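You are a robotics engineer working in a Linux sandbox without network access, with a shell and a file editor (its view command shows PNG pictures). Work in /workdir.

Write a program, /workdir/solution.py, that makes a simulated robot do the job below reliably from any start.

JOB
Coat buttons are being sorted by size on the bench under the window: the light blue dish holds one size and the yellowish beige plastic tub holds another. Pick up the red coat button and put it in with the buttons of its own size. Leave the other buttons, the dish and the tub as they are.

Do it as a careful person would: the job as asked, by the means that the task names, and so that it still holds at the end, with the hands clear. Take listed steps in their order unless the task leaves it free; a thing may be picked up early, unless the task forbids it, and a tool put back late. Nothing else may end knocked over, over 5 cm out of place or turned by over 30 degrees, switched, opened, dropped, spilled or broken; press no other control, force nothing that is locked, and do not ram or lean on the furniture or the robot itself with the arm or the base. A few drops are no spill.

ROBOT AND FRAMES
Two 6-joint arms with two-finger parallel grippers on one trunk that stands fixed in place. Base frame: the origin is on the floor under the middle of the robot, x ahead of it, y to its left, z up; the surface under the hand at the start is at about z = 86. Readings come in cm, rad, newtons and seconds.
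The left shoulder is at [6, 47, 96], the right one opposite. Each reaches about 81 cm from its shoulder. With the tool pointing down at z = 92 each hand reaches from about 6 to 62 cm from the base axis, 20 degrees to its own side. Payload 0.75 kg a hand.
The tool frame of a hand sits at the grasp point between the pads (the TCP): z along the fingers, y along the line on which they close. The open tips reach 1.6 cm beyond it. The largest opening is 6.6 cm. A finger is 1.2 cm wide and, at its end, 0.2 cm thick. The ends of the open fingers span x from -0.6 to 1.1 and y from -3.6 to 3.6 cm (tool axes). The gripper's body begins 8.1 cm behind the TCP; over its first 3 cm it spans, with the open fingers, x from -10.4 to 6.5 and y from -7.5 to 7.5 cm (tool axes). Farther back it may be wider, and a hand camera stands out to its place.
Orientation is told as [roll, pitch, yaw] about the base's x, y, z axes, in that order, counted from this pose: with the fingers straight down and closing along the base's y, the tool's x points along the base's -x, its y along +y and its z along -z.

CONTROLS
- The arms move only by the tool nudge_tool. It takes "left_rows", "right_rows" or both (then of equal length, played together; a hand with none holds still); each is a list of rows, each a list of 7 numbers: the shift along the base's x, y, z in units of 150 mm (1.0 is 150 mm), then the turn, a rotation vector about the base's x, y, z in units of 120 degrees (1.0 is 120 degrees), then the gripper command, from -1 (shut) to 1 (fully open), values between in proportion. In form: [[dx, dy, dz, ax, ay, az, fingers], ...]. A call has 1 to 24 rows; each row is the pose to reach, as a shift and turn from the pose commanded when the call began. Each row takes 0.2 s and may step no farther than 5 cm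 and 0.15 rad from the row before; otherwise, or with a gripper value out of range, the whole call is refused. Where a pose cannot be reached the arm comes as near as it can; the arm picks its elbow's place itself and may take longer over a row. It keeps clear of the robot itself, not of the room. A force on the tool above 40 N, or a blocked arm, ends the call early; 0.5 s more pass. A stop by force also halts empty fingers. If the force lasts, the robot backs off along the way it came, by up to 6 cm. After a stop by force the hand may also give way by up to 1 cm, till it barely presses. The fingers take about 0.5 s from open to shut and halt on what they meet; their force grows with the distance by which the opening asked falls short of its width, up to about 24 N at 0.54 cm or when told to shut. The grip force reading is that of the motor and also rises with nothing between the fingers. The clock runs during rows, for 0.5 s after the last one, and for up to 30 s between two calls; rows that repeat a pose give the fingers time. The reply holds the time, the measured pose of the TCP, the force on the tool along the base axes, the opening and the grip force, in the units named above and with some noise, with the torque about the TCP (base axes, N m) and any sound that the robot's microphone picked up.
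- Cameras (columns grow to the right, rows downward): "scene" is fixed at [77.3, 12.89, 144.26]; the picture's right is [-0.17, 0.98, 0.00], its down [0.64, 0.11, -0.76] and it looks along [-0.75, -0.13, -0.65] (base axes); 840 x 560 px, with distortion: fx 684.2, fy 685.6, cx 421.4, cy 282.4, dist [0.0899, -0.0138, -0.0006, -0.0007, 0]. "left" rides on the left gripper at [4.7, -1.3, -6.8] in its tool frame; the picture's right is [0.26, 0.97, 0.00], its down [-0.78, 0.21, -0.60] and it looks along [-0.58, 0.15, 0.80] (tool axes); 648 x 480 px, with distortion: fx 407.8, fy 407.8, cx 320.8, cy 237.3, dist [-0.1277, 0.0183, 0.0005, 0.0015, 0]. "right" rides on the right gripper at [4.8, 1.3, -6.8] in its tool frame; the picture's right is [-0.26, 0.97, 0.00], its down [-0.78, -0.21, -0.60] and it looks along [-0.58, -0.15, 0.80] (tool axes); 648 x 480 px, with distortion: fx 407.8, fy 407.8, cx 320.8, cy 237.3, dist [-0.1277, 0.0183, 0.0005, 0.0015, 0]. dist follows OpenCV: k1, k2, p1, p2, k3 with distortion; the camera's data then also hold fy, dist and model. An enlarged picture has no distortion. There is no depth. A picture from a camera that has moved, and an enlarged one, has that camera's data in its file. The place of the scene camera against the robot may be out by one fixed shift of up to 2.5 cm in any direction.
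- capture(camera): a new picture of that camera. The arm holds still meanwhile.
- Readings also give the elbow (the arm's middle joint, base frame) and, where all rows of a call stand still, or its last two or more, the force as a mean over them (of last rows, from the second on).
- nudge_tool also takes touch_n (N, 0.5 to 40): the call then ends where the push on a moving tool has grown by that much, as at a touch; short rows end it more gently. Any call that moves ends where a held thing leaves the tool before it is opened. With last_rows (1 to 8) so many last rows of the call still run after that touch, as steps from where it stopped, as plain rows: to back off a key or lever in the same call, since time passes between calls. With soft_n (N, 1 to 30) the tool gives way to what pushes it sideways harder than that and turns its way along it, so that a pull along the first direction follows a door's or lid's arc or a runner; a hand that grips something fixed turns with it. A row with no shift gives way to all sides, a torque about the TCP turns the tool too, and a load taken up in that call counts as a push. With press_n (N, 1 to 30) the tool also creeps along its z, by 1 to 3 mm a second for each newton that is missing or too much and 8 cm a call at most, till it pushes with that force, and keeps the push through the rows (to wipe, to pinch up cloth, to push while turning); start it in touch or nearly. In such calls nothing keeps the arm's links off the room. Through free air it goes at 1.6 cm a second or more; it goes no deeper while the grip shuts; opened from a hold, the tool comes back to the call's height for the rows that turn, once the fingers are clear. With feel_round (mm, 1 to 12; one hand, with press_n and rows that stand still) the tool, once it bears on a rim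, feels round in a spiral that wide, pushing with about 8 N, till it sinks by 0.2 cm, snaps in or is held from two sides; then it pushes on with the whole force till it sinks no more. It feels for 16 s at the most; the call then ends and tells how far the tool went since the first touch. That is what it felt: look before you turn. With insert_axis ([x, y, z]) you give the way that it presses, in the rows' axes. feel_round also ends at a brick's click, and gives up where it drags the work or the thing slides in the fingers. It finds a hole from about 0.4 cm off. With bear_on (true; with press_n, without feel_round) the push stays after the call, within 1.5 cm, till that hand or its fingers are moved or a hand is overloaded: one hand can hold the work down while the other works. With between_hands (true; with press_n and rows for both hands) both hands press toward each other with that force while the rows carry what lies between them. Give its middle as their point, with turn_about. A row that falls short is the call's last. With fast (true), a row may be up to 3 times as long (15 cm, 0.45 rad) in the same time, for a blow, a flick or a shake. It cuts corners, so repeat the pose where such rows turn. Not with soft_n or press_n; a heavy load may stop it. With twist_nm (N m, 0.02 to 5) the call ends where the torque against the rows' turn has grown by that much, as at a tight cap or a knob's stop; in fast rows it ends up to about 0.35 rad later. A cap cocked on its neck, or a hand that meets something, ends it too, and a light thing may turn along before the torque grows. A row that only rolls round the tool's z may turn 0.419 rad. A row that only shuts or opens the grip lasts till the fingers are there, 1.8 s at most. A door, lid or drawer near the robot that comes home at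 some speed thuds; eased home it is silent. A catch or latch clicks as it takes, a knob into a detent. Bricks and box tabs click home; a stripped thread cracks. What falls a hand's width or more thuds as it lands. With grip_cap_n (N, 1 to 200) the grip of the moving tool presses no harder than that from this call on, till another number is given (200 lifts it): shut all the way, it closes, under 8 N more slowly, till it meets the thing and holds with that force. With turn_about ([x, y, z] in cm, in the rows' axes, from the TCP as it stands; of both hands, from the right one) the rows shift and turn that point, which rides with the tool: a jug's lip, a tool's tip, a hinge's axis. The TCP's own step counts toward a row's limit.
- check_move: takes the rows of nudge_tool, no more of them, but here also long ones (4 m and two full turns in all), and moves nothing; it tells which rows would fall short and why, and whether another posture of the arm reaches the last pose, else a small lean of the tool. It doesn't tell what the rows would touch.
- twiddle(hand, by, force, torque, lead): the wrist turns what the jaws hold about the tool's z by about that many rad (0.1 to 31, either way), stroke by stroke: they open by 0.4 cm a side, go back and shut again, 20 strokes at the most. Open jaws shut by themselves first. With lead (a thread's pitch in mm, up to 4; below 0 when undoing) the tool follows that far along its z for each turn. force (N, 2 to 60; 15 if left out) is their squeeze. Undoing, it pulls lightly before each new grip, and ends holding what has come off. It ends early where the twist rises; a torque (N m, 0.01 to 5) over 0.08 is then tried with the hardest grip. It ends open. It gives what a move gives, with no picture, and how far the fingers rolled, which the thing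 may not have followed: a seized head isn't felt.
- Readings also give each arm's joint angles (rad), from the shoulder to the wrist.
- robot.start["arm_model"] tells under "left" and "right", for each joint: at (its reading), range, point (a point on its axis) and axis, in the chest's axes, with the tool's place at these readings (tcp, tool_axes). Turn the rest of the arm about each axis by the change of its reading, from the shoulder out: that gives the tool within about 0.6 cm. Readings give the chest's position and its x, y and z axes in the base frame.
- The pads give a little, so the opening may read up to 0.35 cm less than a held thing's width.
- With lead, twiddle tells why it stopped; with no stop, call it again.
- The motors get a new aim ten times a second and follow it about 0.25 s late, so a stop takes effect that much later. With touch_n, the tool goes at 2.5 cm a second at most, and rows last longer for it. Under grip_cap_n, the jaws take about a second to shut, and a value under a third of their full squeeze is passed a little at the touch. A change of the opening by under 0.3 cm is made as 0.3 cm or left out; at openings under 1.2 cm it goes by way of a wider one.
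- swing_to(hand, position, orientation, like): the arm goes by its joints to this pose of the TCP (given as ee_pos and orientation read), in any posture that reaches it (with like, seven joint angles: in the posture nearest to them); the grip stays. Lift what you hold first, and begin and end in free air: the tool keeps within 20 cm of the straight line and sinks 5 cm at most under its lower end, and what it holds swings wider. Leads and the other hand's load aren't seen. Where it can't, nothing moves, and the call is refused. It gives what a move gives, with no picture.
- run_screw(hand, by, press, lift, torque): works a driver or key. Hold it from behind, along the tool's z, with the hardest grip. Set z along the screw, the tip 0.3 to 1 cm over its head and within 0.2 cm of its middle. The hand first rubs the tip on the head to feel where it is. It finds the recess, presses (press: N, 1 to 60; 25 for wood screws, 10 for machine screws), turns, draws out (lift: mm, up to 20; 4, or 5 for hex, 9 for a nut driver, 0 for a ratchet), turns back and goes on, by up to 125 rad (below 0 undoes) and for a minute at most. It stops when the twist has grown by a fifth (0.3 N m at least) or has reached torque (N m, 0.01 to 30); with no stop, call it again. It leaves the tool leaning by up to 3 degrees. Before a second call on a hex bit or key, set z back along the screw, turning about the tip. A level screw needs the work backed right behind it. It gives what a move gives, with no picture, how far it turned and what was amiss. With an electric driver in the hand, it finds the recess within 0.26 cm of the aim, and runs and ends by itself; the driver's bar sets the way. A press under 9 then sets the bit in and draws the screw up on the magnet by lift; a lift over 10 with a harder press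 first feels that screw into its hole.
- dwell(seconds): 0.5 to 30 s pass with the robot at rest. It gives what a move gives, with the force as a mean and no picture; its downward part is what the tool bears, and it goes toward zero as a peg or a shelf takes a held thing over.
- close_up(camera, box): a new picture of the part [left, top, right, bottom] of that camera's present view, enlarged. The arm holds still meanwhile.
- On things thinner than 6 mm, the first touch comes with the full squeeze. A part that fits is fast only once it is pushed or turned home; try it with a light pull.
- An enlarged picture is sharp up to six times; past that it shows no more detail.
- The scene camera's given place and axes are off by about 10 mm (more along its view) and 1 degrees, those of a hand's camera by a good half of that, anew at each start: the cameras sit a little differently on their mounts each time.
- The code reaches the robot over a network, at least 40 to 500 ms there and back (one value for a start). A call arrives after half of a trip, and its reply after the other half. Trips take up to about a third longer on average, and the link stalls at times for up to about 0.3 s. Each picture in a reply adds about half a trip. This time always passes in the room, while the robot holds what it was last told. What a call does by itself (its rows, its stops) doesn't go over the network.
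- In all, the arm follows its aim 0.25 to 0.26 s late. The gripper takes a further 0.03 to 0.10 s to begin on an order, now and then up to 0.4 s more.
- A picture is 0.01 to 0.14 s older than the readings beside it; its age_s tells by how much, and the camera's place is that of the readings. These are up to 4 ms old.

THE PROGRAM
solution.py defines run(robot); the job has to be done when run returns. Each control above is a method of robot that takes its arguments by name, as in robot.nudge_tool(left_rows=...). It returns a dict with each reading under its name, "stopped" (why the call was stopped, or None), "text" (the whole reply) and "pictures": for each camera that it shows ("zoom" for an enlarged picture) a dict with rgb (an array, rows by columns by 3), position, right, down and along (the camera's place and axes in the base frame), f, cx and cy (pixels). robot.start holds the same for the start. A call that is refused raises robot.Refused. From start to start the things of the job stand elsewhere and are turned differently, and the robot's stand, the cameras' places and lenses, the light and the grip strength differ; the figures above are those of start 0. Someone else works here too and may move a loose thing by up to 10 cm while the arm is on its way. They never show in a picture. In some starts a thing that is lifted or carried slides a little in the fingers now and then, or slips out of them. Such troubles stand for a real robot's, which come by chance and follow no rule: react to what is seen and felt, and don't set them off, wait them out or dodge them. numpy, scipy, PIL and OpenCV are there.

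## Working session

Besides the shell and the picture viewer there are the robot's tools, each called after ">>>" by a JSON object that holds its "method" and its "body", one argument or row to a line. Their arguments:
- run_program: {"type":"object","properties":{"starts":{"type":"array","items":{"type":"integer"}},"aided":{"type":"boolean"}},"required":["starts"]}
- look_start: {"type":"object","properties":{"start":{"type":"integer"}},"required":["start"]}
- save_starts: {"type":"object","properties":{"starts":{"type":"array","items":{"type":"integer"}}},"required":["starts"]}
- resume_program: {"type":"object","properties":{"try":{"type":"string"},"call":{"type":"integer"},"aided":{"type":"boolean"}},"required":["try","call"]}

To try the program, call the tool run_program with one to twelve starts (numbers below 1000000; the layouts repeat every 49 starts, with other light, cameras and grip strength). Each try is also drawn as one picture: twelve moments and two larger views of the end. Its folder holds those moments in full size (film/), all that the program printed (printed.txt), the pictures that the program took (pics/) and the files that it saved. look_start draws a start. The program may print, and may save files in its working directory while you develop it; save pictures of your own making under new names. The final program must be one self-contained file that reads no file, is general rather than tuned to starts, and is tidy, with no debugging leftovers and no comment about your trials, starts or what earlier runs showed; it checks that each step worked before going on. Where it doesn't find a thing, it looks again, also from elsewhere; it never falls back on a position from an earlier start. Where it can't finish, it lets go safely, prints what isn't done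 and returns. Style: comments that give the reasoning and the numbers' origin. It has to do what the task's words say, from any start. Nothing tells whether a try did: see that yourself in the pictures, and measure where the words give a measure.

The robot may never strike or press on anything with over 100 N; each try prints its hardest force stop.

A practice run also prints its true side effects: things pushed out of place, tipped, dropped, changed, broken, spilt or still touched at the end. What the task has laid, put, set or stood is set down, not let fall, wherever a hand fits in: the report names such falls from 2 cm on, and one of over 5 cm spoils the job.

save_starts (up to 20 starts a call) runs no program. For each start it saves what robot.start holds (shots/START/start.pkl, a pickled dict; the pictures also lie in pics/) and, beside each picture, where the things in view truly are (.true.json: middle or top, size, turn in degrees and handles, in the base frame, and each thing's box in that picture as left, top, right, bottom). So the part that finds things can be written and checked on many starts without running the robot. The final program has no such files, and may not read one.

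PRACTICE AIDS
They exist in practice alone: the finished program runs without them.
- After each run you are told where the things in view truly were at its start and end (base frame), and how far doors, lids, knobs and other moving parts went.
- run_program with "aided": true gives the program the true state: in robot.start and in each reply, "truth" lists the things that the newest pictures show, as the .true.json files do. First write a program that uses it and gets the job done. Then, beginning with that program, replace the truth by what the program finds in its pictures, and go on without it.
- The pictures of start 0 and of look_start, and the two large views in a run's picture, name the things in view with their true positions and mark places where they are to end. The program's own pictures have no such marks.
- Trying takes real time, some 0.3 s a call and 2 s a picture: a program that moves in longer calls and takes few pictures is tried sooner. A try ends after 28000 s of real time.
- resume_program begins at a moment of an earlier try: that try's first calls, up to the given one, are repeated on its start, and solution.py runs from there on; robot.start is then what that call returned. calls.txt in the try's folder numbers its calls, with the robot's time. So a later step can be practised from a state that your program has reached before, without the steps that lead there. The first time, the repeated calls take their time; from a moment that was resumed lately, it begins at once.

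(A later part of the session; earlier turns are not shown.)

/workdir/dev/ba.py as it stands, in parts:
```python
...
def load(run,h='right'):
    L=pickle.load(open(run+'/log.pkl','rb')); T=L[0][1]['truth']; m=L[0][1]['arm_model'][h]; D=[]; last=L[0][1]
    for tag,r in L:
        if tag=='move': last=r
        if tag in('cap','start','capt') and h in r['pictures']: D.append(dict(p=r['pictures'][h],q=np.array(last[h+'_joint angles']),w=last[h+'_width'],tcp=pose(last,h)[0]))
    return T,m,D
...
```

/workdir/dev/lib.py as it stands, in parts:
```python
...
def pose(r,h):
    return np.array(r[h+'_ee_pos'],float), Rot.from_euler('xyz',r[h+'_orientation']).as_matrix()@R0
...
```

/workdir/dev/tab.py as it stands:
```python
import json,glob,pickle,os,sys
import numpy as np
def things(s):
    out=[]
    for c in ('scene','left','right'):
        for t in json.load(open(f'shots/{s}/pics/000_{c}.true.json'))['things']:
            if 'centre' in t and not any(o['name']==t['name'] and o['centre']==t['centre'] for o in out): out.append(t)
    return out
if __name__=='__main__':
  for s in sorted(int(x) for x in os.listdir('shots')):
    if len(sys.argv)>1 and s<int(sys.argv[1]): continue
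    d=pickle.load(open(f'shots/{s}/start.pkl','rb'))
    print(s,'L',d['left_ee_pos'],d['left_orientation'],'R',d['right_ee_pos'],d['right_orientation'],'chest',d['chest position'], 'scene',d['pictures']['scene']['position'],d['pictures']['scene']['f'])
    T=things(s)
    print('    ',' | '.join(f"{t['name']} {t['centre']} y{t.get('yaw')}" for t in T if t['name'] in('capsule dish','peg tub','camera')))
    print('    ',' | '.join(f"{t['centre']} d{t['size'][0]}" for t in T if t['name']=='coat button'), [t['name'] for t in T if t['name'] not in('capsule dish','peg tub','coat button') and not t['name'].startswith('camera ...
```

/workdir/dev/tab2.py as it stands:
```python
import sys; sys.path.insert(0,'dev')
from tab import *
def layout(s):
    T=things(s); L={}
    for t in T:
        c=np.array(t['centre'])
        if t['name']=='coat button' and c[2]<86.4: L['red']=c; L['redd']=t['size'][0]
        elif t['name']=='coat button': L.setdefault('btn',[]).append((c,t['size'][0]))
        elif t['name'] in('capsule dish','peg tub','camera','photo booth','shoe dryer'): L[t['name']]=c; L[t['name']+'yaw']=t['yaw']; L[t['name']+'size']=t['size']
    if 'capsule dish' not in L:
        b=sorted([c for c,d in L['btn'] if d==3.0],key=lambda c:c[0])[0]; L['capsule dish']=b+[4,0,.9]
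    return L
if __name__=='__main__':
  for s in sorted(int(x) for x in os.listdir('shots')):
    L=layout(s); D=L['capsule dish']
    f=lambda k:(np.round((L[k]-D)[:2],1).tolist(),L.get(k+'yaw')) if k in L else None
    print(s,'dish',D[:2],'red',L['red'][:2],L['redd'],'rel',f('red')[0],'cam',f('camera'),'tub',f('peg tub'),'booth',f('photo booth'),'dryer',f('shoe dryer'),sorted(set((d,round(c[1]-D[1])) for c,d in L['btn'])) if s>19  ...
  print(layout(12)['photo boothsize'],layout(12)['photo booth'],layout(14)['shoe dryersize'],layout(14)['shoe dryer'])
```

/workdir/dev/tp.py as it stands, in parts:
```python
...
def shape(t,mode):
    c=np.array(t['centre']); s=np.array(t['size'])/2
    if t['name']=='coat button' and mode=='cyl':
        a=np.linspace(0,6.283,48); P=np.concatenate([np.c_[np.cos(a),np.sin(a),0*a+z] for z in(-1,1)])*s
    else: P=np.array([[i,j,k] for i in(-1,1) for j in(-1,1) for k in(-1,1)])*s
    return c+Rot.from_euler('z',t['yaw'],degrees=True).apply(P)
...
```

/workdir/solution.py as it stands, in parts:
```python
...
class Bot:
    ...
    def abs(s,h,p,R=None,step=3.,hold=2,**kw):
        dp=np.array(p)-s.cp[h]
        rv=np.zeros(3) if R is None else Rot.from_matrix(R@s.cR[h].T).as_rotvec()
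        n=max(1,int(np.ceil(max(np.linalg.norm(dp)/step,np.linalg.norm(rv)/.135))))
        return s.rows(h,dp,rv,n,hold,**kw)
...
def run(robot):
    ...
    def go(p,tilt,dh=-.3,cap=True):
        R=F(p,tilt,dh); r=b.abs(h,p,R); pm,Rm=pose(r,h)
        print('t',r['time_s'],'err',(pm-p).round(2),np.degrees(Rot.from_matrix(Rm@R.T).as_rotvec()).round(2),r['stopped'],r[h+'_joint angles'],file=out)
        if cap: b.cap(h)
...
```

```bash
mkdir -p /workdir/src; cd /workdir/src; cat > a_head.py <<'E'
"""Put the red coat button in with the buttons of its own size.

The hand works turned half round and leaning outward. Its camera then looks
straight down, and its bulky housing trails behind, away from what stands on
the bench. Dish, tub, button and fingertips are fitted to the pictures together
with the errors of the arm, because a pinch on a rim 0.4 cm high needs
millimetres and the readings alone are out by degrees.

Lengths are in cm, angles in rad, places in the base frame.
"""
import itertools

import cv2
import numpy as np
from scipy import ndimage
from scipy.spatial import ConvexHull
from scipy.spatial.transform import Rotation

HANDS = ("left", "right")
UP = np.array([0.0, 0.0, 1.0])
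BENCH = 86.0        # the work surface, from the robot's description
OPEN = 6.6          # largest opening, from the robot's description
THICK = 0.4         # thickness of a coat button
FLOOR = 0.4         # a tray's buttons lie this far above the bench
TRAYS = {"dish": (15.0, 11.0, 3.0), "tub": (20.0, 12.0, 5.0)}   # outer length, width, height


class Trouble(Exception):
    """A step cannot be done; the text says why."""


def turn(vector):
    return Rotation.from_rotvec(vector).as_matrix()


def about(axis, angle):
    """Rotation matrices about the x, y or z axis (0, 1, 2), for one angle or an array of them."""
    cos, sin = np.cos(angle), np.sin(angle)
    i, j = (axis + 1) % 3, (axis + 2) % 3
    out = np.zeros(np.shape(angle) + (3, 3))
    out[..., axis, axis] = 1
    out[..., i, i], out[..., j, j], out[..., j, i], out[..., i, j] = cos, cos, sin, -sin
    return out


def unit(vector):
    return vector / np.linalg.norm(vector, axis=-1, keepdims=True)


def prism(outline, height):
    return np.vstack([np.c_[outline, np.full(len(outline), z)] for z in (0.0, height)])


def circle(radius, count=24):
    angle = np.arange(count) * 2 * np.pi / count
    return radius * np.c_[np.cos(angle), np.sin(angle)]


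def tray_shape(name):
    """Corner points of a tray: a box whose upright edges are rounded to 0.9 cm."""
    length, width, height = TRAYS[name]
    arc = circle(0.9, 20) @ about(2, np.pi / 20)[:2, :2]
    return prism(arc + np.sign(arc) * [length / 2 - 0.9, width / 2 - 0.9], height)


# The last 2.5 cm of one finger in tool axes, y counted from its pad, as the hand cameras show it:
# four corners of the tip, then the same four edges farther up.
FINGER = np.array([[-0.21, -0.02, 1.64], [-0.26, 0.17, 1.60], [0.76, 0.00, 1.68], [0.76, 0.15, 1.70],
                   [-1.07, 0.22, -0.80], [-0.85, 0.82, -0.90], [1.38, 0.00, -0.90], [1.27, 1.17, -0.78]])


def finger_shape(width, side, length=2.5):
    points = np.vstack([FINGER[:4], FINGER[:4] + (FINGER[4:] - FINGER[:4]) * length / 2.5])
    return (points + [0, width / 2, 0]) * [1, side, 1]


E
cat > b_arm.py <<'E'
# ---------------------------------------------------------------------------------------------
# The arms

class Arm:
    """One arm. Postures are six angles: waist, shoulder, elbow, forearm roll, wrist, spin.

    The left arm's angles are mirrored, so that the same formulas serve both arms.
    """

    # Tool axes in a frame whose x runs along the fingers.
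    TOOL = about(1, -np.pi / 2) @ np.diag([-1.0, 1.0, -1.0])
    # Half of each joint's dead band: friction holds the joint till its aim is this far ahead.
    SLACK = np.array([2.3, 17.0, 8.0, 3.0, 5.0, 3.0]) * 1e-3
    STRAIGHT = 0.5      # least elbow angle; a straighter arm turns its friction into false force

    def __init__(self, robot, hand):
        self.robot, self.hand = robot, hand
        model = robot.start["arm_model"][hand]
        self.side = -np.sign(model["axis"][0][2])       # +1 for the arm on the left
        self.signs = np.array([-self.side, 1, 1, -self.side, 1, -self.side])
        point = np.array(model["point"])
        upper = point[3] - point[1]
        self.shoulder = point[1] + robot.start["chest position"]
        self.lengths = [np.linalg.norm(v) for v in (upper, point[5] - point[3], model["tcp"] - point[5])]
        self.crank = np.arccos(upper[2] / self.lengths[0]) - model["at"][1]     # the upper arm is cranked
        self.low, self.high = np.delete(model["range"], 2, axis=0).T + [[0.06], [-0.06]]
        self.low[2] = self.STRAIGHT
        self.read(robot.start)
        self.aim = self.q.copy()        # the posture last commanded
        self.wound = np.zeros(6)        # where each joint stands within its dead band
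        self.grip = OPEN

    def read(self, reply):
        self.q = np.delete(reply[self.hand + "_joint angles"], 2) * self.signs
        self.width = reply[self.hand + "_width"]

    def chain(self, q):
        """Elbow, wrist, TCP and tool axes of one posture or of an array of them."""
        waist, shoulder, elbow, roll, wrist, spin = np.moveaxis(q, -1, 0)
        upper = about(2, waist) @ about(1, shoulder + self.crank - np.pi / 2)
        fore = about(2, waist) @ about(1, shoulder + elbow - np.pi / 2)
        axes = fore @ about(0, roll) @ about(1, wrist) @ about(0, spin) @ self.TOOL
        at_elbow = self.shoulder + self.lengths[0] * upper[..., 0]
        at_wrist = at_elbow + self.lengths[1] * fore[..., 0]
        return at_elbow, at_wrist, at_wrist + self.lengths[2] * axes[..., 2], axes

    def solve(self, tcp, axes):
        """The elbow-up posture for a pose, or for arrays of them. Out of reach, the arm is straight."""
        a, b, c = self.lengths
        x, y, z = np.moveaxis(tcp - c * axes[..., 2] - self.shoulder, -1, 0)
        bend = np.arccos(np.clip((x * x + y * y + z * z - a * a - b * b) / (2 * a * b), -1, 1))
        rise = np.arctan2(z, np.hypot(x, y)) + np.arctan2(b * np.sin(bend), a + b * np.cos(bend))
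        waist = np.arctan2(y, x)
        rest = np.swapaxes(about(2, waist) @ about(1, bend - rise), -1, -2) @ axes @ self.TOOL.T
        return np.stack([waist, np.pi / 2 - rise - self.crank, bend + self.crank,
                         np.arctan2(rest[..., 1, 0], -rest[..., 2, 0]),
                         np.arccos(np.clip(rest[..., 0, 0], -1, 1)),
                         np.arctan2(rest[..., 0, 1], rest[..., 0, 2])], axis=-1)

    def allows(self, q):
        """Within the joints' ranges, and clear of the straight wrist where roll and spin flip over."""
        return np.all((q > self.low) & (q < self.high), axis=-1) & (q[..., 4] > 0.3) & (abs(q[..., 3]) < 1.4)

    def play(self, aims, **options):
        """Command these postures, a row each. False if the robot stopped on the way."""
        tcp, axes = self.chain(np.array(aims))[2:]
        from_tcp, from_axes = self.chain(self.aim)[2:]
        turns = Rotation.from_matrix(axes @ from_axes.T).as_rotvec(degrees=True)
        rows = np.c_[(tcp - from_tcp) / 15, turns / 120, np.full(len(aims), 2 * self.grip / OPEN - 1)]
        reply = self.robot.nudge_tool(**{self.hand + "_rows": rows.tolist()}, **options)
        before = self.q
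        self.read(reply)
        self.wound = np.clip(self.wound + (aims[-1] - self.aim) - (self.q - before), -self.SLACK, self.SLACK)
        self.aim = aims[-1]
        if reply["stopped"]:
            # A stop leaves the command about where the arm is.
            print(f"{self.hand} arm stopped: {reply['stopped']}")
            self.aim, self.wound = self.q.copy(), np.zeros(6)
        return not reply["stopped"]

    def follow(self, path, step=3.0):
        """Go through these postures, at most `step` cm a row. False if the robot stopped on the way."""
        lead = self.aim - self.q        # sag and friction: the aim keeps this lead over the joints
        aims = [self.aim]
        for before, q in zip([self.q, *path], path):
            # A joint that has to turn back first gets most of its dead band taken up; 70 % of it
            # leaves room for joints with less friction.
            way = np.sign(q - before) * (abs(q - before) > 0.0015)
            take_up = way * np.maximum(0.7 * self.SLACK - way * (self.wound + lead - (self.aim - self.q)), 0)
            lead = lead + take_up
            aims += self.split(aims[-1], q + lead, step)
        aims = aims[1:] + aims[-1:]     # the last row twice, to come to rest
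        # The turn of a row is counted from the call's start and has to stay under half a turn.
        return all(self.play(aims[i:i + 20]) for i in range(0, len(aims), 20))

    def split(self, start, end, step):
        """Rows from one posture to another within `step` cm and 0.12 rad each (0.15 is the limit)."""
        for count in itertools.count(1):
            rows = np.linspace(start, end, count + 1)
            tcp, axes = self.chain(rows)[2:]
            turns = Rotation.from_matrix(axes[1:] @ np.swapaxes(axes[:-1], 1, 2)).magnitude()
            if (np.linalg.norm(np.diff(tcp, axis=0), axis=1).max() <= step and turns.max() <= 0.12
                    and abs(end - start).max() <= 0.2 * count):
                return list(rows[1:])

    def settle(self, q, within=0.1, step=3.0):
        """Go to a posture and correct till the readings are within so many cm (and 0.6 degrees)."""
        tcp, axes = self.chain(q)[2:]
        for _ in range(6):
            now_tcp, now_axes = self.chain(self.q)[2:]
            if np.linalg.norm(tcp - now_tcp) < within and np.linalg.norm(axes - now_axes) < 0.015:
                break
            if not self.follow([q], step):
                return False
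        return True

    def set_grip(self, width):
        """Open or shut to this width. Five rows give the fingers their delay and half a second."""
        self.grip = float(np.clip(width, 0, OPEN))
        self.play([self.aim] * 5)


def attitude(heading, lean):
    """Tool axes with the fingers closing level, leaning out along `heading`, the camera on top."""
    return about(2, heading) @ about(1, -lean) @ np.diag([1.0, -1.0, -1.0])


E
cat > ../dev/logwrap.py <<'E'


# ---- development only: log every call
_run = run
def run(robot):
    import pickle, traceback
    log = [('start', {}, robot.start)]
    class Wrap:
        start = robot.start; Refused = robot.Refused
        def __getattr__(s, name):
            def call(**kw):
                r = getattr(robot, name)(**kw); log.append((name, kw, r)); return r
            return call
    try: _run(Wrap())
    finally: pickle.dump(log, open('log.pkl', 'wb'))
E
cat > ../dev/exp3.py <<'E'
def run(robot):
    L,R=Arm(robot,'left'),Arm(robot,'right'); out=open('out.txt','w')
    R.low[2]=.3
    tcp,axes=L.chain(L.q)[2:]
    L.follow([L.solve(np.array([10,tcp[1],tcp[2]+2]),axes),np.r_[-1.75,-.3,1.7,0,1.75,L.q[5]]])
    az=0.55; d=np.array([np.cos(az),np.sin(az),0]); S=R.shoulder*[1,1,0]
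    def P(r,z,lean): return R.solve(S+r*d+z*UP,attitude(az-.25,np.radians(lean)))
    def rep(tag,q):
        r=robot.dwell(seconds=.5)
        print(tag,np.round(R.chain(R.q)[2]-R.chain(q)[2],2),np.round(R.q,2),r['right_force'],r['time_s'],file=out)
    q=P(50,115,30); R.follow([q]); rep('flip',q); R.settle(q); rep('settled',q)
    az=0.38; d=np.array([np.cos(az),np.sin(az),0])
    az=0.75; d=np.array([np.cos(az),np.sin(az),0])
    for r in (60,66,68,68.8,69.3,69.6,66):
        q=P(r,96,35); ok=R.settle(q); rep(f'r {r} {ok}',q)
        q=P(r,94,35); ok=R.settle(q); rep(f'r {r} {ok} dn',q)
    az=0.85; d=np.array([np.cos(az),np.sin(az),0])
    for lean in (30,40,45,50):
        R.settle(P(58,94,lean)); R.settle(P(58,90,lean))
        z=90
        for k in range(16):
            z-=.25; q=P(58,z,lean); R.follow([q]); e=R.chain(R.q)[2][2]-z
            if e>.45: break
        print('lean',lean,'contact z',R.chain(R.q)[2].round(2),'tip z',(R.chain(R.q)[2]+R.chain(R.q)[3]@FINGER[0])[2].round(2),file=out)
        robot.capture(camera='right')
        R.settle(P(58,94,lean))
    out.close()
E
cd ..; cat src/a_head.py src/b_arm.py dev/exp3.py dev/logwrap.py > solution.py; python3 - <<'E'
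import pickle,numpy as np
exec(open('/workdir/solution.py').read())
class Rb: start=pickle.load(open('/workdir/shots/0/start.pkl','rb'))
for h in HANDS:
    a=Arm(Rb,h); t,ax=a.chain(a.q)[2:]; print(t,Rb.start[h+'_ee_pos'],ax.round(3).T.tolist(),a.solve(t,ax)-a.q,a.lengths,a.crank)
    q=a.q+[.1,.1,.1,.3,-.2,-2]; print(a.solve(*a.chain(q)[2:])-q)
E
```

```text
[ 31.58132175  15.93963201 107.63886752] [31.6, 15.94, 107.63] [[-1.0, 0.002, 0.01], [0.002, 1.0, 0.008], [-0.01, 0.008, -1.0]] [ 0.00000000e+00  5.55111512e-17 -4.44089210e-16 -9.97465999e-18
  4.44089210e-16 -1.11022302e-16] [np.float64(30.587829278979573), np.float64(29.994809550987316), np.float64(19.971467146907358)] 0.19605367577692243
[ 0.00000000e+00 -1.11022302e-16  2.22044605e-16 -5.55111512e-17
 -2.22044605e-16  0.00000000e+00]
[ 27.38300519  -9.70620663 110.72031523] [27.39, -9.67, 110.68] [[-1.0, 0.001, 0.004], [0.0, 1.0, -0.012], [-0.004, -0.012, -1.0]] [ 0.00000000e+00  1.11022302e-16 -2.22044605e-16 -5.63785130e-18
  2.22044605e-16  0.00000000e+00] [np.float64(30.58178215866433), np.float64(30.00493626055553), np.float64(19.97169246708951)] 0.19596473864469405
[ 0.00000000e+00 -5.55111512e-17  2.22044605e-16  0.00000000e+00
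  0.00000000e+00  0.00000000e+00]
```

>>> {"method": "run_program", "body": {
  "starts": [4],
  "aided": true
}}

```text
start 4: the program ran to its end; ended at 236 s after 208 calls; force stops 1, the hardest at 40 N; side effects: none; picture: runs/005_start4/film.png
truly, at the start (base frame, cm): coat button middle [50.5, 1.7, 86.2], turned -104.0 degrees; capsule dish top [67.6, -5.0, 86.3], turned 0.0 degrees; shoe dryer air dial middle [31.0, -51.5, 89.7], turned to 0.0 degrees (shut 0.0, open 90.0); coat button middle [63.6, -5.0, 86.6], turned 0.0 degrees; camera shutter button middle [68.6, 13.0, 103.6], slid to -0.0 (shut 0.0, open 0.2); coat button middle [63.6, -29.0, 86.6], turned 0.0 degrees; capsule dish middle [67.6, -5.0, 87.5], turned 0.0 degrees; peg tub middle [67.6, -29.0, 88.5], turned 0.0 degrees
truly, at the end (base frame, cm): coat button middle [50.5, 1.7, 86.2], turned -104.0 degrees; capsule dish top [67.6, -5.0, 86.3], turned 0.0 degrees; coat button middle [63.6, -5.0, 86.6], turned 0.0 degrees; capsule dish middle [67.6, -5.0, 87.5], turned 0.0 degrees; coat button middle [71.6, -5.0, 86.6], turned 0.0 degrees; camera shutter button middle [68.6, 13.0, 103.6], slid to -0.0 (shut 0.0, open 0.2); camera middle [72.6, 12.0, 94.6], turned -180.0 degrees; coat button middle [63.6, -29.0, 86.6], turned 0.0 degrees; peg tub middle [67.6, -29.0, 88.5], turned 0.0 degrees; camera lens cap middle [72.9, 19.4, 99.2], turned to 0.0 degrees (shut 0.0, open 110.0); camera power switch middle [76.1, 13.0, 103.9], turned to -7.0 degrees (shut -7.0, open 7.0); coat button middle [71.6, -29.0, 86.6], turned 0.0 degrees
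truly, parts that move: shoe dryer air dial turns from 0 (shut) to 90 (open) degrees: 0 at the start, 0 to 0 on the way, 0 at the end; camera shutter button slides from 0 (shut) to 2 (open) mm: -0 at the start, -0 to -0 on the way, -0 at the end; shoe dryer lid turns from 0 (shut) to 80 (open) degrees: -0 at the start, -0 to -0 on the way, -0 at the end; camera power switch turns from -7 (shut) to 7 (open) degrees: -7 at the start, -7 to -7 on the way, -7 at the end; camera lens cap turns from 0 (shut) to 110 (open) degrees: 0 at the start, 0 to 0 on the way, 0 at the end
right arm stopped: stopped in row 14 (right hand): the force on the tool passed its limit at 40 N (the readings are from after the stop); the commanded pose is now the measured one
```

```bash
cd /workdir; cat runs/005_start4/out.txt; python3 - <<'E'
import pickle,numpy as np
L=pickle.load(open('/workdir/runs/005_start4/log.pkl','rb'))
for i,(n,kw,r) in enumerate(L[:14]):
    if n=='nudge_tool': print(i,list(kw),len(list(kw.values())[0]),r['time_s'],r['right_joint angles'],r['right_force'],r['stopped'] and r['stopped'][:30])
E
```

```text
flip [ 0.21  0.27 -0.4 ] [ 0.62  0.23  1.06 -0.17  1.39 -2.83] [-5.3, -4.2, -3.7] 12.1
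settled [ 0.04 -0.03  0.01] [ 0.61  0.19  1.12 -0.16  1.34 -2.83] [10.6, 8.9, 6.0] 15.2
r 60 True [-0.02  0.05  0.03] [ 0.81  0.51  1.29 -0.26  0.77 -2.7 ] [-0.9, -2.6, -4.3] 21.0
r 60 True dn [ 0.11 -0.04 -0.11] [ 0.81  0.53  1.34 -0.27  0.7  -2.68] [13.8, 14.1, -0.4] 28.5
r 66 True [-0.17  0.22 -0.13] [ 0.8   0.76  0.85 -0.21  0.95 -2.77] [8.8, 9.2, -2.1] 36.2
r 66 True dn [-0.09  0.14 -0.12] [ 0.8   0.77  0.9  -0.22  0.9  -2.76] [3.9, 3.7, -1.4] 43.7
r 68 True [-0.05  0.07 -0.23] [ 0.8   0.89  0.61 -0.2   1.06 -2.8 ] [13.1, 13.3, -0.5] 51.1
r 68 True dn [ 0.01 -0.03 -0.15] [ 0.8   0.88  0.7  -0.2   0.98 -2.78] [-4.7, -6.2, -0.9] 58.5
r 68.8 True [ 0.03  0.03 -0.17] [ 0.8   0.98  0.44 -0.19  1.14 -2.81] [-3.6, -4.8, -7.8] 66.0
r 68.8 True dn [ 0.01 -0.01  0.03] [ 0.8   0.95  0.57 -0.2   1.04 -2.79] [7.4, 7.3, 6.2] 73.5
r 69.3 True [ 0.06 -0.09  2.74] [ 0.8   1.04  0.24 -0.18  1.24 -2.83] [4.7, 5.2, -1.5] 81.0
r 69.3 True dn [ 0.08 -0.03 -0.09] [ 0.8   1.02  0.44 -0.2   1.12 -2.81] [0.3, 0.5, 0.2] 88.5
r 69.6 True [-10.24  -9.43  -3.41] [ 0.8   0.39  1.62 -0.25  0.54 -2.72] [14.0, 11.9, -2.2] 97.1
r 69.6 False dn [-27.69 -25.45  -6.15] [ 0.82 -0.18  2.67 -2.26  0.13 -0.79] [-7.1, -6.6, 0.7] 101.7
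r 66 True [-0.18  0.09  0.12] [ 0.8   0.76  0.85 -0.2   0.96 -2.78] [-15.4, -16.2, -5.0] 114.4
r 66 True dn [-0.02  0.    0.06] [ 0.8   0.77  0.91 -0.22  0.89 -2.76] [-4.0, -2.7, 3.0] 117.6
lean 30 contact z [44.32 -3.27 87.33] tip z 85.82
lean 40 contact z [44.44 -3.31 87.18] tip z 85.8
lean 45 contact z [44.3  -3.28 87.34] tip z 86.04
lean 50 contact z [44.33 -3.32 88.15] tip z 86.95
1 ['left_rows'] 14 3.4 [0.873, 0.115, 0.0, 1.374, 0.0, 1.667, 0.873] [-3.6, -2.9, -3.5] None
2 ['right_rows'] 20 8.0 [0.695, 0.192, 0.0, 1.164, -0.091, 1.496, -1.606] [-11.9, -9.3, -8.5] None
3 ['right_rows'] 11 11.0 [0.618, 0.227, 0.0, 1.063, -0.169, 1.389, -2.834] [-11.9, -6.9, -9.1] None
5 ['right_rows'] 2 13.1 [0.613, 0.216, 0.0, 1.108, -0.164, 1.34, -2.834] [17.3, 13.7, 12.9] None
6 ['right_rows'] 2 14.1 [0.609, 0.188, 0.0, 1.115, -0.155, 1.337, -2.834] [16.5, 13.1, 12.7] None
8 ['right_rows'] 10 17.9 [0.805, 0.49, 0.0, 1.318, -0.251, 0.763, -2.691] [4.0, 3.3, 6.1] None
9 ['right_rows'] 2 18.9 [0.805, 0.51, 0.0, 1.311, -0.25, 0.766, -2.709] [-14.7, -15.4, -2.8] None
10 ['right_rows'] 2 19.9 [0.81, 0.51, 0.0, 1.292, -0.258, 0.77, -2.698] [-1.7, -3.4, -5.8] None
12 ['right_rows'] 3 22.2 [0.81, 0.522, 0.0, 1.333, -0.272, 0.709, -2.677] [3.4, 3.5, 6.0] None
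13 ['right_rows'] 2 23.3 [0.81, 0.525, 0.0, 1.335, -0.271, 0.709, -2.681] [2.3, 3.7, 5.4] None
```

```bash
cd /workdir; cat > dev/t5.py <<'E'
import pickle,numpy as np,sys
np.set_printoptions(suppress=True,linewidth=160,precision=2)
exec(open('src/a_head.py').read()+open('src/b_arm.py').read())
L=pickle.load(open(sys.argv[1]+'/log.pkl','rb'))
class Rb: start=L[0][2]
a=Arm(Rb,'right'); p,R=a.chain(a.q)[2:]; q0=a.q
for i,(n,kw,r) in enumerate(L):
    if n=='dwell' and int(sys.argv[2])<=i<int(sys.argv[3]): a.read(r); print('dwell',np.round((a.q-q0)*1e3).astype(int)); q0=a.q
    if n=='nudge_tool' and 'right_rows' in kw:
        w=np.array(kw['right_rows'][-1]); c0=a.solve(p,R); p=p+w[:3]*15; R=turn(w[3:6]*np.radians(120))@R; c=a.solve(p,R); a.read(r)
        if int(sys.argv[2])<=i<int(sys.argv[3]): print(i,'dcmd',np.round((c-c0)*1e3).astype(int),'dq',np.round((a.q-q0)*1e3).astype(int),'lead',np.round((c-a.q)*1e3).astype(int))
        q0=a.q
E
python3 dev/t5.py runs/005_start4 8 42
```

```text
8 dcmd [ 201  349  181 -101 -573  136] dq [ 196  302  203  -96 -574  143] lead [ -3  -7  30   7 -51  -7]
9 dcmd [  3  18 -22  -3   7 -11] dq [  0  20  -7   1   3 -18] lead [ -1  -9  15   3 -47   0]
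10 dcmd [  3 -29 -15  -4  -1   7] dq [  5   0 -19  -8   4  11] lead [ -3 -37  19   8 -52  -4]
dwell [ 0  0 -2 -2  0  0]
12 dcmd [ -4  43  51 -15 -60  21] dq [  0  12  43 -12 -61  21] lead [ -7  -7  29   6 -51  -4]
13 dcmd [-2  5  1  4  7 -4] dq [ 0  3  2  1  0 -4] lead [ -9  -5  28  10 -44  -4]
14 dcmd [-2  2 -1  1  2  1] dq [-2  4  4  0  8  4] lead [ -9  -7  23  11 -51  -7]
15 dcmd [  0 -29 -11   1  -8  -3] dq [-2  0 -2  4 -7 -2] lead [ -7 -36  14   8 -52  -9]
16 dcmd [ 4 -2 -3 -5  1 -1] dq [ 0  0 -9  0  0 -7] lead [ -3 -38  20   3 -52  -3]
17 dcmd [ 2 -2 14 -3  1  6] dq [ 0  0  7 -4 -5  5] lead [ -1 -40  26   4 -46  -2]
dwell [ 0 -2  0  0  0  0]
19 dcmd [  -8  261 -493   64  245  -92] dq [  -1  241 -495   56  250  -87] lead [ -8 -18  28  12 -51  -7]
20 dcmd [ -3 -24  12   4  -7   0] dq [ -6   0  -9  13   7 -11] lead [ -6 -41  49   3 -65   4]
21 dcmd [  4  -7  21  -9 -12  11] dq [ -1   0  17   0 -16   2] lead [ -1 -48  52  -6 -60  12]
22 dcmd [ 4 -7  4 -9  8  9] dq [  3  -2   5 -18  -2  16] lead [  0 -53  51   3 -50   5]
23 dcmd [ 1 -5 -1  9  6 -7] dq [ 4  0  2 -2  9  2] lead [ -4 -58  48  14 -53  -4]
24 dcmd [ -4  -5 -12  11  -9  -9] dq [  0  -3  -3  14  -5 -13] lead [ -8 -60  38  11 -56   0]
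dwell [ 0 -2  0  0  0  0]
26 dcmd [ -3  34  64 -15 -59  21] dq [ -6  -2  61  -5 -61  16] lead [ -5 -22  42   1 -54   5]
27 dcmd [  4  10 -11  -8   7   4] dq [  0   2   0 -12   0  12] lead [ -1 -14  31   6 -47  -3]
28 dcmd [ 3  8 -8  5  4 -8] dq [ 2  7  0  0  3 -1] lead [ -1 -14  22  11 -46 -10]
29 dcmd [ 1  1 -8  4  1 -7] dq [  4   5 -12   0   7  -2] lead [ -4 -18  26  15 -52 -14]
30 dcmd [ -4 -29  14   4  -8  -5] dq [ -2   0   0   7   0 -12] lead [ -6 -47  40  12 -61  -7]
31 dcmd [-1 -4  4 -5 -6  7] dq [ 0  0 -2  2 -2 -2] lead [ -7 -52  45   5 -65   2]
dwell [-2 -2  0  0  0  0]
33 dcmd [  -3  145 -300   26  172  -41] dq [  -2  124 -306   22  168  -39] lead [ -7 -29  51   8 -60   0]
34 dcmd [  1 -24  19  -4  -7   4] dq [-1  2  6  4 -2 -1] lead [ -5 -55  65   0 -65   5]
35 dcmd [ 3 -8 13 -6 -2  4] dq [  0  -3  12 -16  -3  10] lead [ -2 -60  66  11 -65  -1]
36 dcmd [ 2 -5  1 10  1 -6] dq [ 1  0  2 11  0 -2] lead [ -1 -65  66  10 -64  -5]
37 dcmd [ 1 -5 -1 -1  1 -4] dq [ 2  1 -2  0  8 -5] lead [ -2 -71  67  10 -71  -4]
38 dcmd [-1 -6  1 -1 -7  1] dq [ 0 -1 -2  0 -5 -3] lead [ -3 -76  70   9 -73   0]
dwell [0 0 0 0 0 0]
40 dcmd [ -1 -10  80 -13 -72  21] dq [  0 -13  80  -7 -71  14] lead [ -5 -73  70   3 -74   7]
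41 dcmd [-1 29  0 -2 -1  7] dq [  0   0  16  -7 -14  12] lead [ -6 -44  54   8 -61   2]
```

```bash
cd /workdir/src; python3 - <<'E'
s=open('b_arm.py').read()
a=s.index("    # Half of each joint's dead band"); b=s.index("    def __init__")
s=s[:a]+'''    # Half of each joint's dead band: friction holds a joint till its aim is this far ahead. Only
    # shoulder and elbow need it taken up; the light wrist joints would chatter.
    SLACK = np.array([1.0, 19.0, 5.0, 0.0, 0.0, 0.0]) * 1e-3
    STRAIGHT = 0.42     # least elbow angle: 13 degrees short of straight costs only 0.4 cm of reach

'''+s[b:]
a=s.index("    def follow("); b=s.index("    def split(")
s=s[:a]+'''    def follow(self, path, step=3.0):
        """Go through these postures, at most `step` cm a row. False if the robot stopped on the way."""
        # Sag and friction make the aim lead the joints. Keeping that lead corrects what the last move
        # missed; 0.15 rad is twice the most that they ever need.
        lead = np.clip(self.aim - self.q, -0.15, 0.15)
        wound, aims = self.wound, [self.aim]
        for before, q in zip([self.q, *path], path):
            # A joint that turns back gets its dead band taken up, short of the far edge by 30 % in
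            # case its friction is less.
            way = np.sign(q - before) * (abs(q - before) > 0.002)
            take_up = way * np.maximum(0.7 * self.SLACK - way * wound, 0)
            lead, wound = lead + take_up, wound + take_up
            aim = q + lead
            aim[2] = max(aim[2], self.STRAIGHT - 0.08)      # past straight, corrections would run away
            aims += self.split(aims[-1], aim, step)
        aims = aims[1:] + aims[-1:]     # the last row twice, to come to rest
        # 20 rows a call keep its turn, which counts from the call's start, under half a turn.
        return all(self.play(aims[i:i + 20]) for i in range(0, len(aims), 20))

'''+s[b:]
s=s.replace("for count in itertools.count(1):","for count in itertools.count(2):     # a single row would jerk, and the wrist overshoot")
s=s.replace("for _ in range(6):\n            now_tcp","for _ in range(8):\n            now_tcp").replace("np.linalg.norm(axes - now_axes) < 0.015","np.linalg.norm(axes - now_axes) < 0.025").replace("(and 0.6 degrees)","(and 1 degree)")
s=s.replace("    def play(self, aims, **options):","    def play(self, aims):").replace("rows.tolist()}, **options)","rows.tolist()})")
s=s.replace("# A stop leaves the command about where the arm is.","# After a stop the commanded pose is the measured one.")
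open('b_arm.py','w').write(s)
E
cat > c_view.py <<'E'
# ---------------------------------------------------------------------------------------------
# Pictures

class View:
    """One picture: its camera, and how much each pixel looks like each of the things."""

    WOOD = np.array([220.0, 180.0, 130.0], np.float32)      # the bench's colour in plain light

    def __init__(self, picture):
        self.focus = np.array([picture["f"], picture.get("fy", picture["f"])])
        self.centre = np.array([picture["cx"], picture["cy"]])
        self.dist = np.array(picture.get("dist", np.zeros(5)), float)
        axes = np.array([picture["right"], picture["down"], picture["along"]], float).T
        self.pose = np.array(picture["position"], float), Rotation.from_matrix(axes).as_matrix()
        self.hidden = np.zeros(picture["rgb"].shape[:2], bool)      # what the hand's own fingers cover
        self.fitted = set()
        self.grade(np.ascontiguousarray(picture["rgb"]))

    def grade(self, rgb):
        # The bench is the commonest warm colour in every picture. Scaling it to WOOD takes out the
        # camera's brightness and colour cast.
        hue, strength, value = np.moveaxis(cv2.cvtColor(rgb, cv2.COLOR_RGB2HSV), 2, 0)
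        warm = (hue > 8) & (hue < 23) & (strength > 45) & (strength < 170) & (value > 70) & (value < 252)
        warm &= value > 0.7 * np.percentile(value[warm], 80) if warm.any() else False     # not the floor
        wood = np.median(rgb[warm], axis=0) if warm.sum() > 2000 else self.WOOD
        self.image = cv2.GaussianBlur(rgb.astype(np.float32), (0, 0), 0.7) * np.float32(self.WOOD / wood)
        self.chroma = self.image / (self.image.sum(axis=2, keepdims=True) + 1)
        red, green, blue = np.moveaxis(self.image, 2, 0)
        r, g, b = np.moveaxis(self.chroma, 2, 0)
        lit = self.image.max(axis=2) > 90
        burnt = rgb.max(axis=2) > 251       # clipped wood turns yellow, so it can't be told from the tub
        # Each score is 0 on wood, however it is shaded, and about 1 on the thing.
        self.score = {"dish": (b - r + 0.17) / 0.24,
                      "tub": (g - b - 1.25 * (r - g)) / 0.11,
                      "red": (red * self.WOOD[1] / self.WOOD[0] - green) / 130,
                      "fingers": -self.image.max(axis=2) / self.WOOD[0]}
        # Red has no more green than blue, even when glare turns it pink; orange and wood have.
        self.mask = {"dish": lit & (b - r > 0.025) & (b > g),
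                     "tub": lit & ~burnt & (self.score["tub"] > 0.45) & (r - b > 0.08),
                     "red": (red - green > 35) & (r - g > 0.08) & (green - blue < 0.22 * (red - green))}
        self.wood = lit & (abs(self.score["tub"]) < 0.45) & (abs(self.score["dish"]) < 0.42)

    def project(self, points, pose=None):
        place, axes = pose or self.pose
        seen = (points - place) @ axes
        x, y = np.moveaxis(seen[..., :2] / np.maximum(seen[..., 2:], 0.3), -1, 0)
        k1, k2, p1, p2, k3 = self.dist
        rr = np.minimum(x * x + y * y, 2.0)      # the lens formula folds back far outside the picture
        scale = 1 + rr * (k1 + rr * (k2 + rr * k3))
        shift = np.clip([2 * p1 * x * y + p2 * (rr + 2 * x * x), 2 * p2 * x * y + p1 * (rr + 2 * y * y)], -.1, .1)
        return np.stack([x * scale + shift[0], y * scale + shift[1]], axis=-1) * self.focus + self.centre

    def ground(self, pixels, height):
        """Where the rays through these pixels meet the level plane at this height."""
        flat = ((np.asarray(pixels, float) - self.centre) / self.focus).reshape(-1, 1, 2)
        flat = cv2.undistortPoints(flat, np.eye(3), self.dist)[:, 0]
        place, axes = self.pose
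        rays = np.c_[flat, np.ones(len(flat))] @ axes.T
        return place + rays * (height - place[2]) / np.minimum(rays[:, 2:], -1e-3)

    def pick(self, image, pixels, outside):
        """The values of an image at these pixels; `outside` off the picture and behind the fingers."""
        image = np.where(self.hidden, outside, image).astype(np.float32)
        return ndimage.map_coordinates(image, [pixels[..., 1], pixels[..., 0]], order=1, cval=outside)

    def outline(self, shape, pose):
        """Points 3 px apart round a convex shape's outline: as mixes of its corners, and normals."""
        seen = (shape - pose[0]) @ pose[1]
        if seen[:, 2].min() < 1.0:
            return np.zeros((0, len(shape))), np.zeros((0, 2))
        flat = seen[:, :2] / seen[:, 2:]
        hull = ConvexHull(flat).vertices
        corner = np.eye(len(shape))
        mixes, ways = [], []
        for a, b in zip(hull, np.roll(hull, -1)):
            count = int(np.clip(np.linalg.norm(flat[a] - flat[b]) * self.focus[0] / 3, 1, 150))
            part = (np.arange(count)[:, None] + 0.5) / count
            mixes.append((1 - part) * corner[a] + part * corner[b])
            ways.append(np.tile(corner[b] - corner[a], (count, 1)))
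        mixes, ways = np.vstack(mixes), np.vstack(ways)
        along = unit(self.project((mixes + 1e-3 * ways) @ shape, pose) - self.project(mixes @ shape, pose))
        return mixes, np.c_[along[:, 1], -along[:, 0]]

    def edges(self, name, pixels, normals, reach):
        """Where a thing's score falls most along each normal, within `reach` px.

        Returns these places, which of them are true edges, and which could be looked at at all.
        """
        offsets = np.arange(-reach - 3, reach + 3.1, 0.5)
        line = self.pick(self.score[name], pixels[:, None] + offsets[:, None] * normals[:, None], np.nan)
        # The mean of 3 px inside less that of 3 px outside.
        fall = sum(np.roll(line, k, axis=1) - np.roll(line, -k, axis=1) for k in range(1, 7))[:, 6:-6] / 6
        fall = np.nan_to_num(fall, nan=-1.0)
        best = fall.argmax(axis=1)
        inner = np.clip(best, 1, fall.shape[1] - 2)
        before, peak, after = (fall[np.arange(len(fall)), inner + k] for k in (-1, 0, 1))
        offset = offsets[6 + inner] + 0.25 * (before - after) / np.minimum(before - 2 * peak + after, -1e-6)
        found = (best == inner) & (peak > 0.2) & (before > 0) & (after > 0)
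        return pixels + offset[:, None] * normals, found, fall[:, fall.shape[1] // 2] > -1

    def disc(self, contour, height):
        """Middle, diameter and roundness of the button with this outline, its top at this height.

        The diameter is taken across the line of sight, where the button's side adds nothing to it.
        """
        points = self.ground(cv2.convexHull(contour)[:, 0], height)[:, :2]
        along = unit(points.mean(axis=0) - self.pose[0][:2] + 1e-6)
        axes = np.array([along, [-along[1], along[0]]])
        low, high = (points @ axes.T).min(axis=0), (points @ axes.T).max(axis=0)
        # The outline runs through the middles of the outermost pixels: half a pixel short each side.
        pixel = (points.mean(axis=0) - self.pose[0][:2]) @ self.pose[1][:2, 2]
        pixel = (pixel + (height - self.pose[0][2]) * self.pose[1][2, 2]) / self.focus[0]
        length, diameter = high - low + pixel
        area = cv2.contourArea(points.astype(np.float32)) if len(points) > 2 else 0.0
        roundness = area / (np.pi / 4 * max(length - pixel, diameter - pixel, 0.1) ** 2)
        return (low + high) / 2 @ axes, diameter, roundness

    def red_discs(self, height=BENCH + THICK):
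        """Red things of a button's size that lie amid bench or tray, the roundest first."""
        mask = cv2.morphologyEx((self.mask["red"] & ~self.hidden).astype(np.uint8), cv2.MORPH_CLOSE, np.ones((3, 3)))
        support = self.wood | self.mask["dish"] | self.mask["tub"] | (self.image.min(axis=2) > 180)
        found = []
        for contour in cv2.findContours(mask, cv2.RETR_EXTERNAL, cv2.CHAIN_APPROX_NONE)[0]:
            if len(contour) < 16:
                continue
            middle, diameter, roundness = self.disc(contour, height)
            ring = np.c_[middle + circle(diameter / 2 + 1.2), np.full(24, height)]
            ring = self.pick(support, self.project(ring), np.nan)
            # Half the ring has to be bench: the red shoes on the rack below it have none round them.
            if 1.2 < diameter < 5 and roundness > 0.35 and np.nansum(ring) >= max(6, 0.5 * np.isfinite(ring).sum()):
                found.append((middle, diameter, roundness))
        return sorted(found, key=lambda disc: -disc[2])

    def tray_evidence(self, name):
        """For each cell of PLAN: +1 if the tray may stand on it, -1 if it is bare bench, 0 if unknown."""
        foot, top = (self.project(PLAN + UP * z) for z in (BENCH, BENCH + TRAYS[name][2]))
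        own = np.minimum(*(self.pick(self.mask[name], pixels, 0) for pixels in (foot, top)))
        return own - np.maximum(*(self.pick(self.wood, pixels, 0) for pixels in (foot, top)))

    def buttons_in(self, name, pose):
        """Middle, diameter and roundness of whatever differs in colour from a tray's floor."""
        length, width, _ = TRAYS[name]
        height = BENCH + FLOOR + THICK
        inside = np.ones(self.hidden.shape, bool)
        for z in (height, BENCH + TRAYS[name][2]):      # the floor, as far as it shows through the rim
            corners = np.array([[1, 1], [-1, 1], [-1, -1], [1, -1]]) * [length / 2 - 0.4, width / 2 - 0.4]
            border = np.vstack([np.linspace(a, b, 8) for a, b in zip(corners, np.roll(corners, -1, axis=0))])
            pixels = self.project(placed(np.c_[border, np.full(len(border), z - BENCH)], pose))
            inside &= cv2.fillPoly(np.zeros(inside.shape, np.uint8), [pixels.astype(np.int32)], 1) > 0
        inside &= ~self.hidden
        if inside.sum() < 200:
            return []
        # Shade shifts the floor's chroma by up to 0.05; a coloured button differs by 0.2.
        odd = np.linalg.norm(self.chroma - np.median(self.chroma[inside], axis=0), axis=2) > 0.09
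        odd = cv2.morphologyEx((odd & inside).astype(np.uint8), cv2.MORPH_CLOSE, np.ones((3, 3)))
        contours = cv2.findContours(odd, cv2.RETR_EXTERNAL, cv2.CHAIN_APPROX_NONE)[0]
        discs = [self.disc(contour, height) for contour in contours if len(contour) >= 16]
        return [disc for disc in discs if 1.2 < disc[1] < 5 and disc[2] > 0.35]


def placed(shape, pose):
    """A shape stood on the bench at pose = (x, y, yaw)."""
    return shape @ about(2, pose[2]).T + [pose[0], pose[1], BENCH]


# The plan of all that the arms can reach, in cells of half a centimetre.
CELL = 0.5
PLAN = np.stack(np.meshgrid(np.arange(10, 90, CELL), np.arange(-65, 65, CELL), [0.0], indexing="ij"), -1)[:, :, 0]


def tray_stencil(name, yaw):
    """+1 on a tray's footprint and -1 on a band of 2.5 cm round it, scaled so that a full match is 1."""
    length, width, _ = TRAYS[name]
    span = np.arange(-30, 31) * CELL
    local = abs(np.stack(np.meshgrid(span, span, indexing="ij"), -1) @ about(2, yaw)[:2, :2])
    beyond = (local - [length / 2, width / 2]).max(axis=2)
    stencil = np.clip(-beyond / CELL, -1, 1) * (beyond < 2.5)
    return (stencil / abs(stencil).sum()).astype(np.float32)


def tray_match(name, evidence, yaw):
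    """How well a tray so turned matches at each cell: it needs its colour inside and bench round it."""
    stencil = tray_stencil(name, yaw)
    parts = [cv2.filter2D(evidence, -1, part / abs(part).sum(), borderType=cv2.BORDER_CONSTANT)
             for part in (np.maximum(stencil, 0), np.minimum(stencil, 0))]
    return np.sqrt(np.maximum(parts[0], 0) * np.maximum(parts[1], 0))


def find_tray(name, evidence):
    """The best pose (x, y, yaw) of a tray to within a cell and 5 degrees, and its match from 0 to 1."""
    yaws = np.radians(np.arange(-90, 90, 5))
    match = np.array([tray_match(name, evidence, yaw) for yaw in yaws])
    k, i, j = np.unravel_index(match.argmax(), match.shape)
    return np.r_[PLAN[i, j, :2], yaws[k]], match[k, i, j]


E
cd ..; cat > dev/t6.py <<'E'
import pickle,numpy as np,sys,os,time
sys.path.insert(0,'dev')
from tab2 import layout
np.set_printoptions(suppress=True,linewidth=200,precision=1)
exec(''.join(open('src/'+f).read() for f in('a_head.py','b_arm.py','c_view.py')))
for s in sorted(int(x) for x in os.listdir('shots')):
    d=pickle.load(open(f'shots/{s}/start.pkl','rb')); L=layout(s); D=L['capsule dish'][:2]; o=f'{s:2d}'
    for c in('scene','left','right'):
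        v=View(d['pictures'][c]); o+=' |'
        for n,t in(('dish',D),('tub',D+[0,-24])):
            p,m=find_tray(n,v.tray_evidence(n)); o+=f' {m:.2f}/{np.linalg.norm(p[:2]-t):<2.0f}' if m>.12 else '    -   '
        o+=' R'+','.join(f'{np.linalg.norm(m-L["red"][:2]):.0f}/{dd:.1f}/{r:.1f}' for m,dd,r in v.red_discs()).ljust(9)
    print(o)
E
time python3 dev/t6.py
```

```text
 0 | 0.47/1     -    R1/3.0/0.9 |    -       -    R          | 0.30/1     -    R         
 1 | 0.47/2     -    R1/2.9/0.9 |    -       -    R2/2.8/1.0 |    -       -    R27/1.4/0.7,25/1.6/0.5
 2 |    -       -    R1/3.0/0.9 |    -       -    R          | 0.26/2     -    R         
 3 |    -       -    R1/3.0/1.0 |    -       -    R3/2.9/0.9 |    -       -    R4/2.7/0.8
 4 | 0.71/3     -    R2/3.0/1.0 |    -    0.41/32 R3/2.5/0.9 |    -    0.43/30 R         
 5 | 0.80/0     -    R0/2.9/1.0 |    -    0.32/62 R          | 0.16/0  0.33/56 R         
 6 | 0.50/1     -    R2/2.3/0.4 |    -       -    R3/2.0/0.5 | 0.15/1     -    R1/2.8/1.0
 7 |    -       -    R2/2.9/1.0 |    -       -    R          |    -       -    R         
 8 | 0.39/1     -    R          |    -    0.17/39 R0/2.4/0.8 |    -       -    R1/2.8/0.9
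 9 | 0.91/1     -    R1/3.1/1.0 |    -       -    R1/2.9/0.9 | 0.14/4     -    R         
10 | 0.61/1     -    R0/2.8/1.0 |    -       -    R2/2.5/1.0 |    -       -    R         
11 | 0.63/2     -    R1/2.9/1.0 |    -       -    R2/2.8/0.9 |    -       -    R         
12 | 0.33/3     -    R4/2.9/0.9 |    -       -    R1/3.0/1.0 |    -       -    R         
13 |    -       -    R1/2.9/1.0 |    -       -    R1/2.4/0.6 |    -       -    R24/2.1/0.7,26/1.7/0.7
14 | 0.36/3     -    R3/3.0/0.9 |    -       -    R1/2.9/1.0 |    -       -    R         
16 | 0.74/2     -    R1/3.0/1.0 |    -       -    R1/2.9/0.9,18/1.5/0.7,19/1.4/0.5 |    -       -    R         
17 | 0.65/2     -    R1/3.0/1.0 |    -       -    R2/2.6/0.9 |    -       -    R         
18 | 0.78/2     -    R2/2.9/1.0 |    -    0.42/46 R3/3.0/0.9 |    -       -    R         
19 | 0.63/3  0.26/31 R2/3.0/0.9 |    -       -    R          |    -    0.26/37 R         
20 | 0.38/1     -    R2/2.7/1.0 |    -       -    R2/2.9/1.0 |    -       -    R         
21 | 0.19/1     -    R2/2.7/1.0 |    -       -    R3/2.7/1.0 |    -       -    R2/2.1/0.6,27/1.2/0.4
22 | 0.41/1     -    R0/2.8/1.0 |    -    0.43/47 R1/2.9/1.0 |    -       -    R0/2.7/0.8,19/1.7/0.7,21/1.5/0.6
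23 | 0.60/2     -    R1/3.0/0.9 |    -    0.37/39 R          |    -       -    R2/2.5/0.9
24 | 0.69/4     -    R3/3.1/1.0 |    -    0.14/38 R1/2.4/0.9 |    -       -    R         
25 |    -       -    R2/2.9/0.9 |    -       -    R1/2.8/0.8 | 0.26/1     -    R0/2.9/1.0
26 | 0.29/1     -    R          |    -       -    R2/2.9/0.9 | 0.23/2     -    R2/2.5/0.8
27 | 0.40/2     -    R2/3.0/0.9 |    -       -    R0/2.7/0.9 |    -       -    R31/1.5/0.6,34/1.3/0.5
28 | 0.47/3     -    R3/3.0/0.9 |    -       -    R1/2.9/1.0 |    -       -    R1/2.8/1.0
29 | 0.30/2     -    R3/2.8/0.9 |    -       -    R1/2.6/0.9,24/2.0/0.8,26/1.7/0.6 | 0.25/5     -    R30/1.8/0.7,32/1.5/0.6
30 | 0.21/0     -    R1/2.8/0.9 |    -       -    R3/2.8/1.0 |    -       -    R3/2.9/0.9
31 | 0.41/1     -    R1/2.9/0.9 |    -    0.40/41 R2/2.6/1.0 |    -    0.15/35 R1/2.4/0.6
32 | 0.39/2  0.24/8  R          |    -       -    R1/2.7/0.9,13/1.9/0.8,11/2.2/0.7 |    -       -    R2/3.0/0.9,23/2.1/0.8,25/1.9/0.6
33 |    -       -    R2/2.8/0.9 | 0.19/1     -    R2/2.9/0.9 | 0.22/1     -    R2/3.0/0.9
34 | 0.92/2     -    R1/2.9/1.0 |    -       -    R1/2.9/0.9 |    -    0.34/42 R2/2.7/0.8
35 | 0.40/0     -    R0/3.0/0.9 |    -       -    R0/1.6/0.4 |    -       -    R0/2.9/1.0
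36 |    -       -    R2/2.9/1.0 |    -       -    R2/2.8/1.0 |    -       -    R         
64 | 0.54/1     -    R0/2.9/0.9 |    -       -    R5/2.8/0.8,26/1.9/0.7,27/1.6/0.5 |    -       -    R35/2.1/0.7,37/1.8/0.7,51/1.2/0.4
real	0m51.111s
user	0m50.319s
sys	0m0.436s
```

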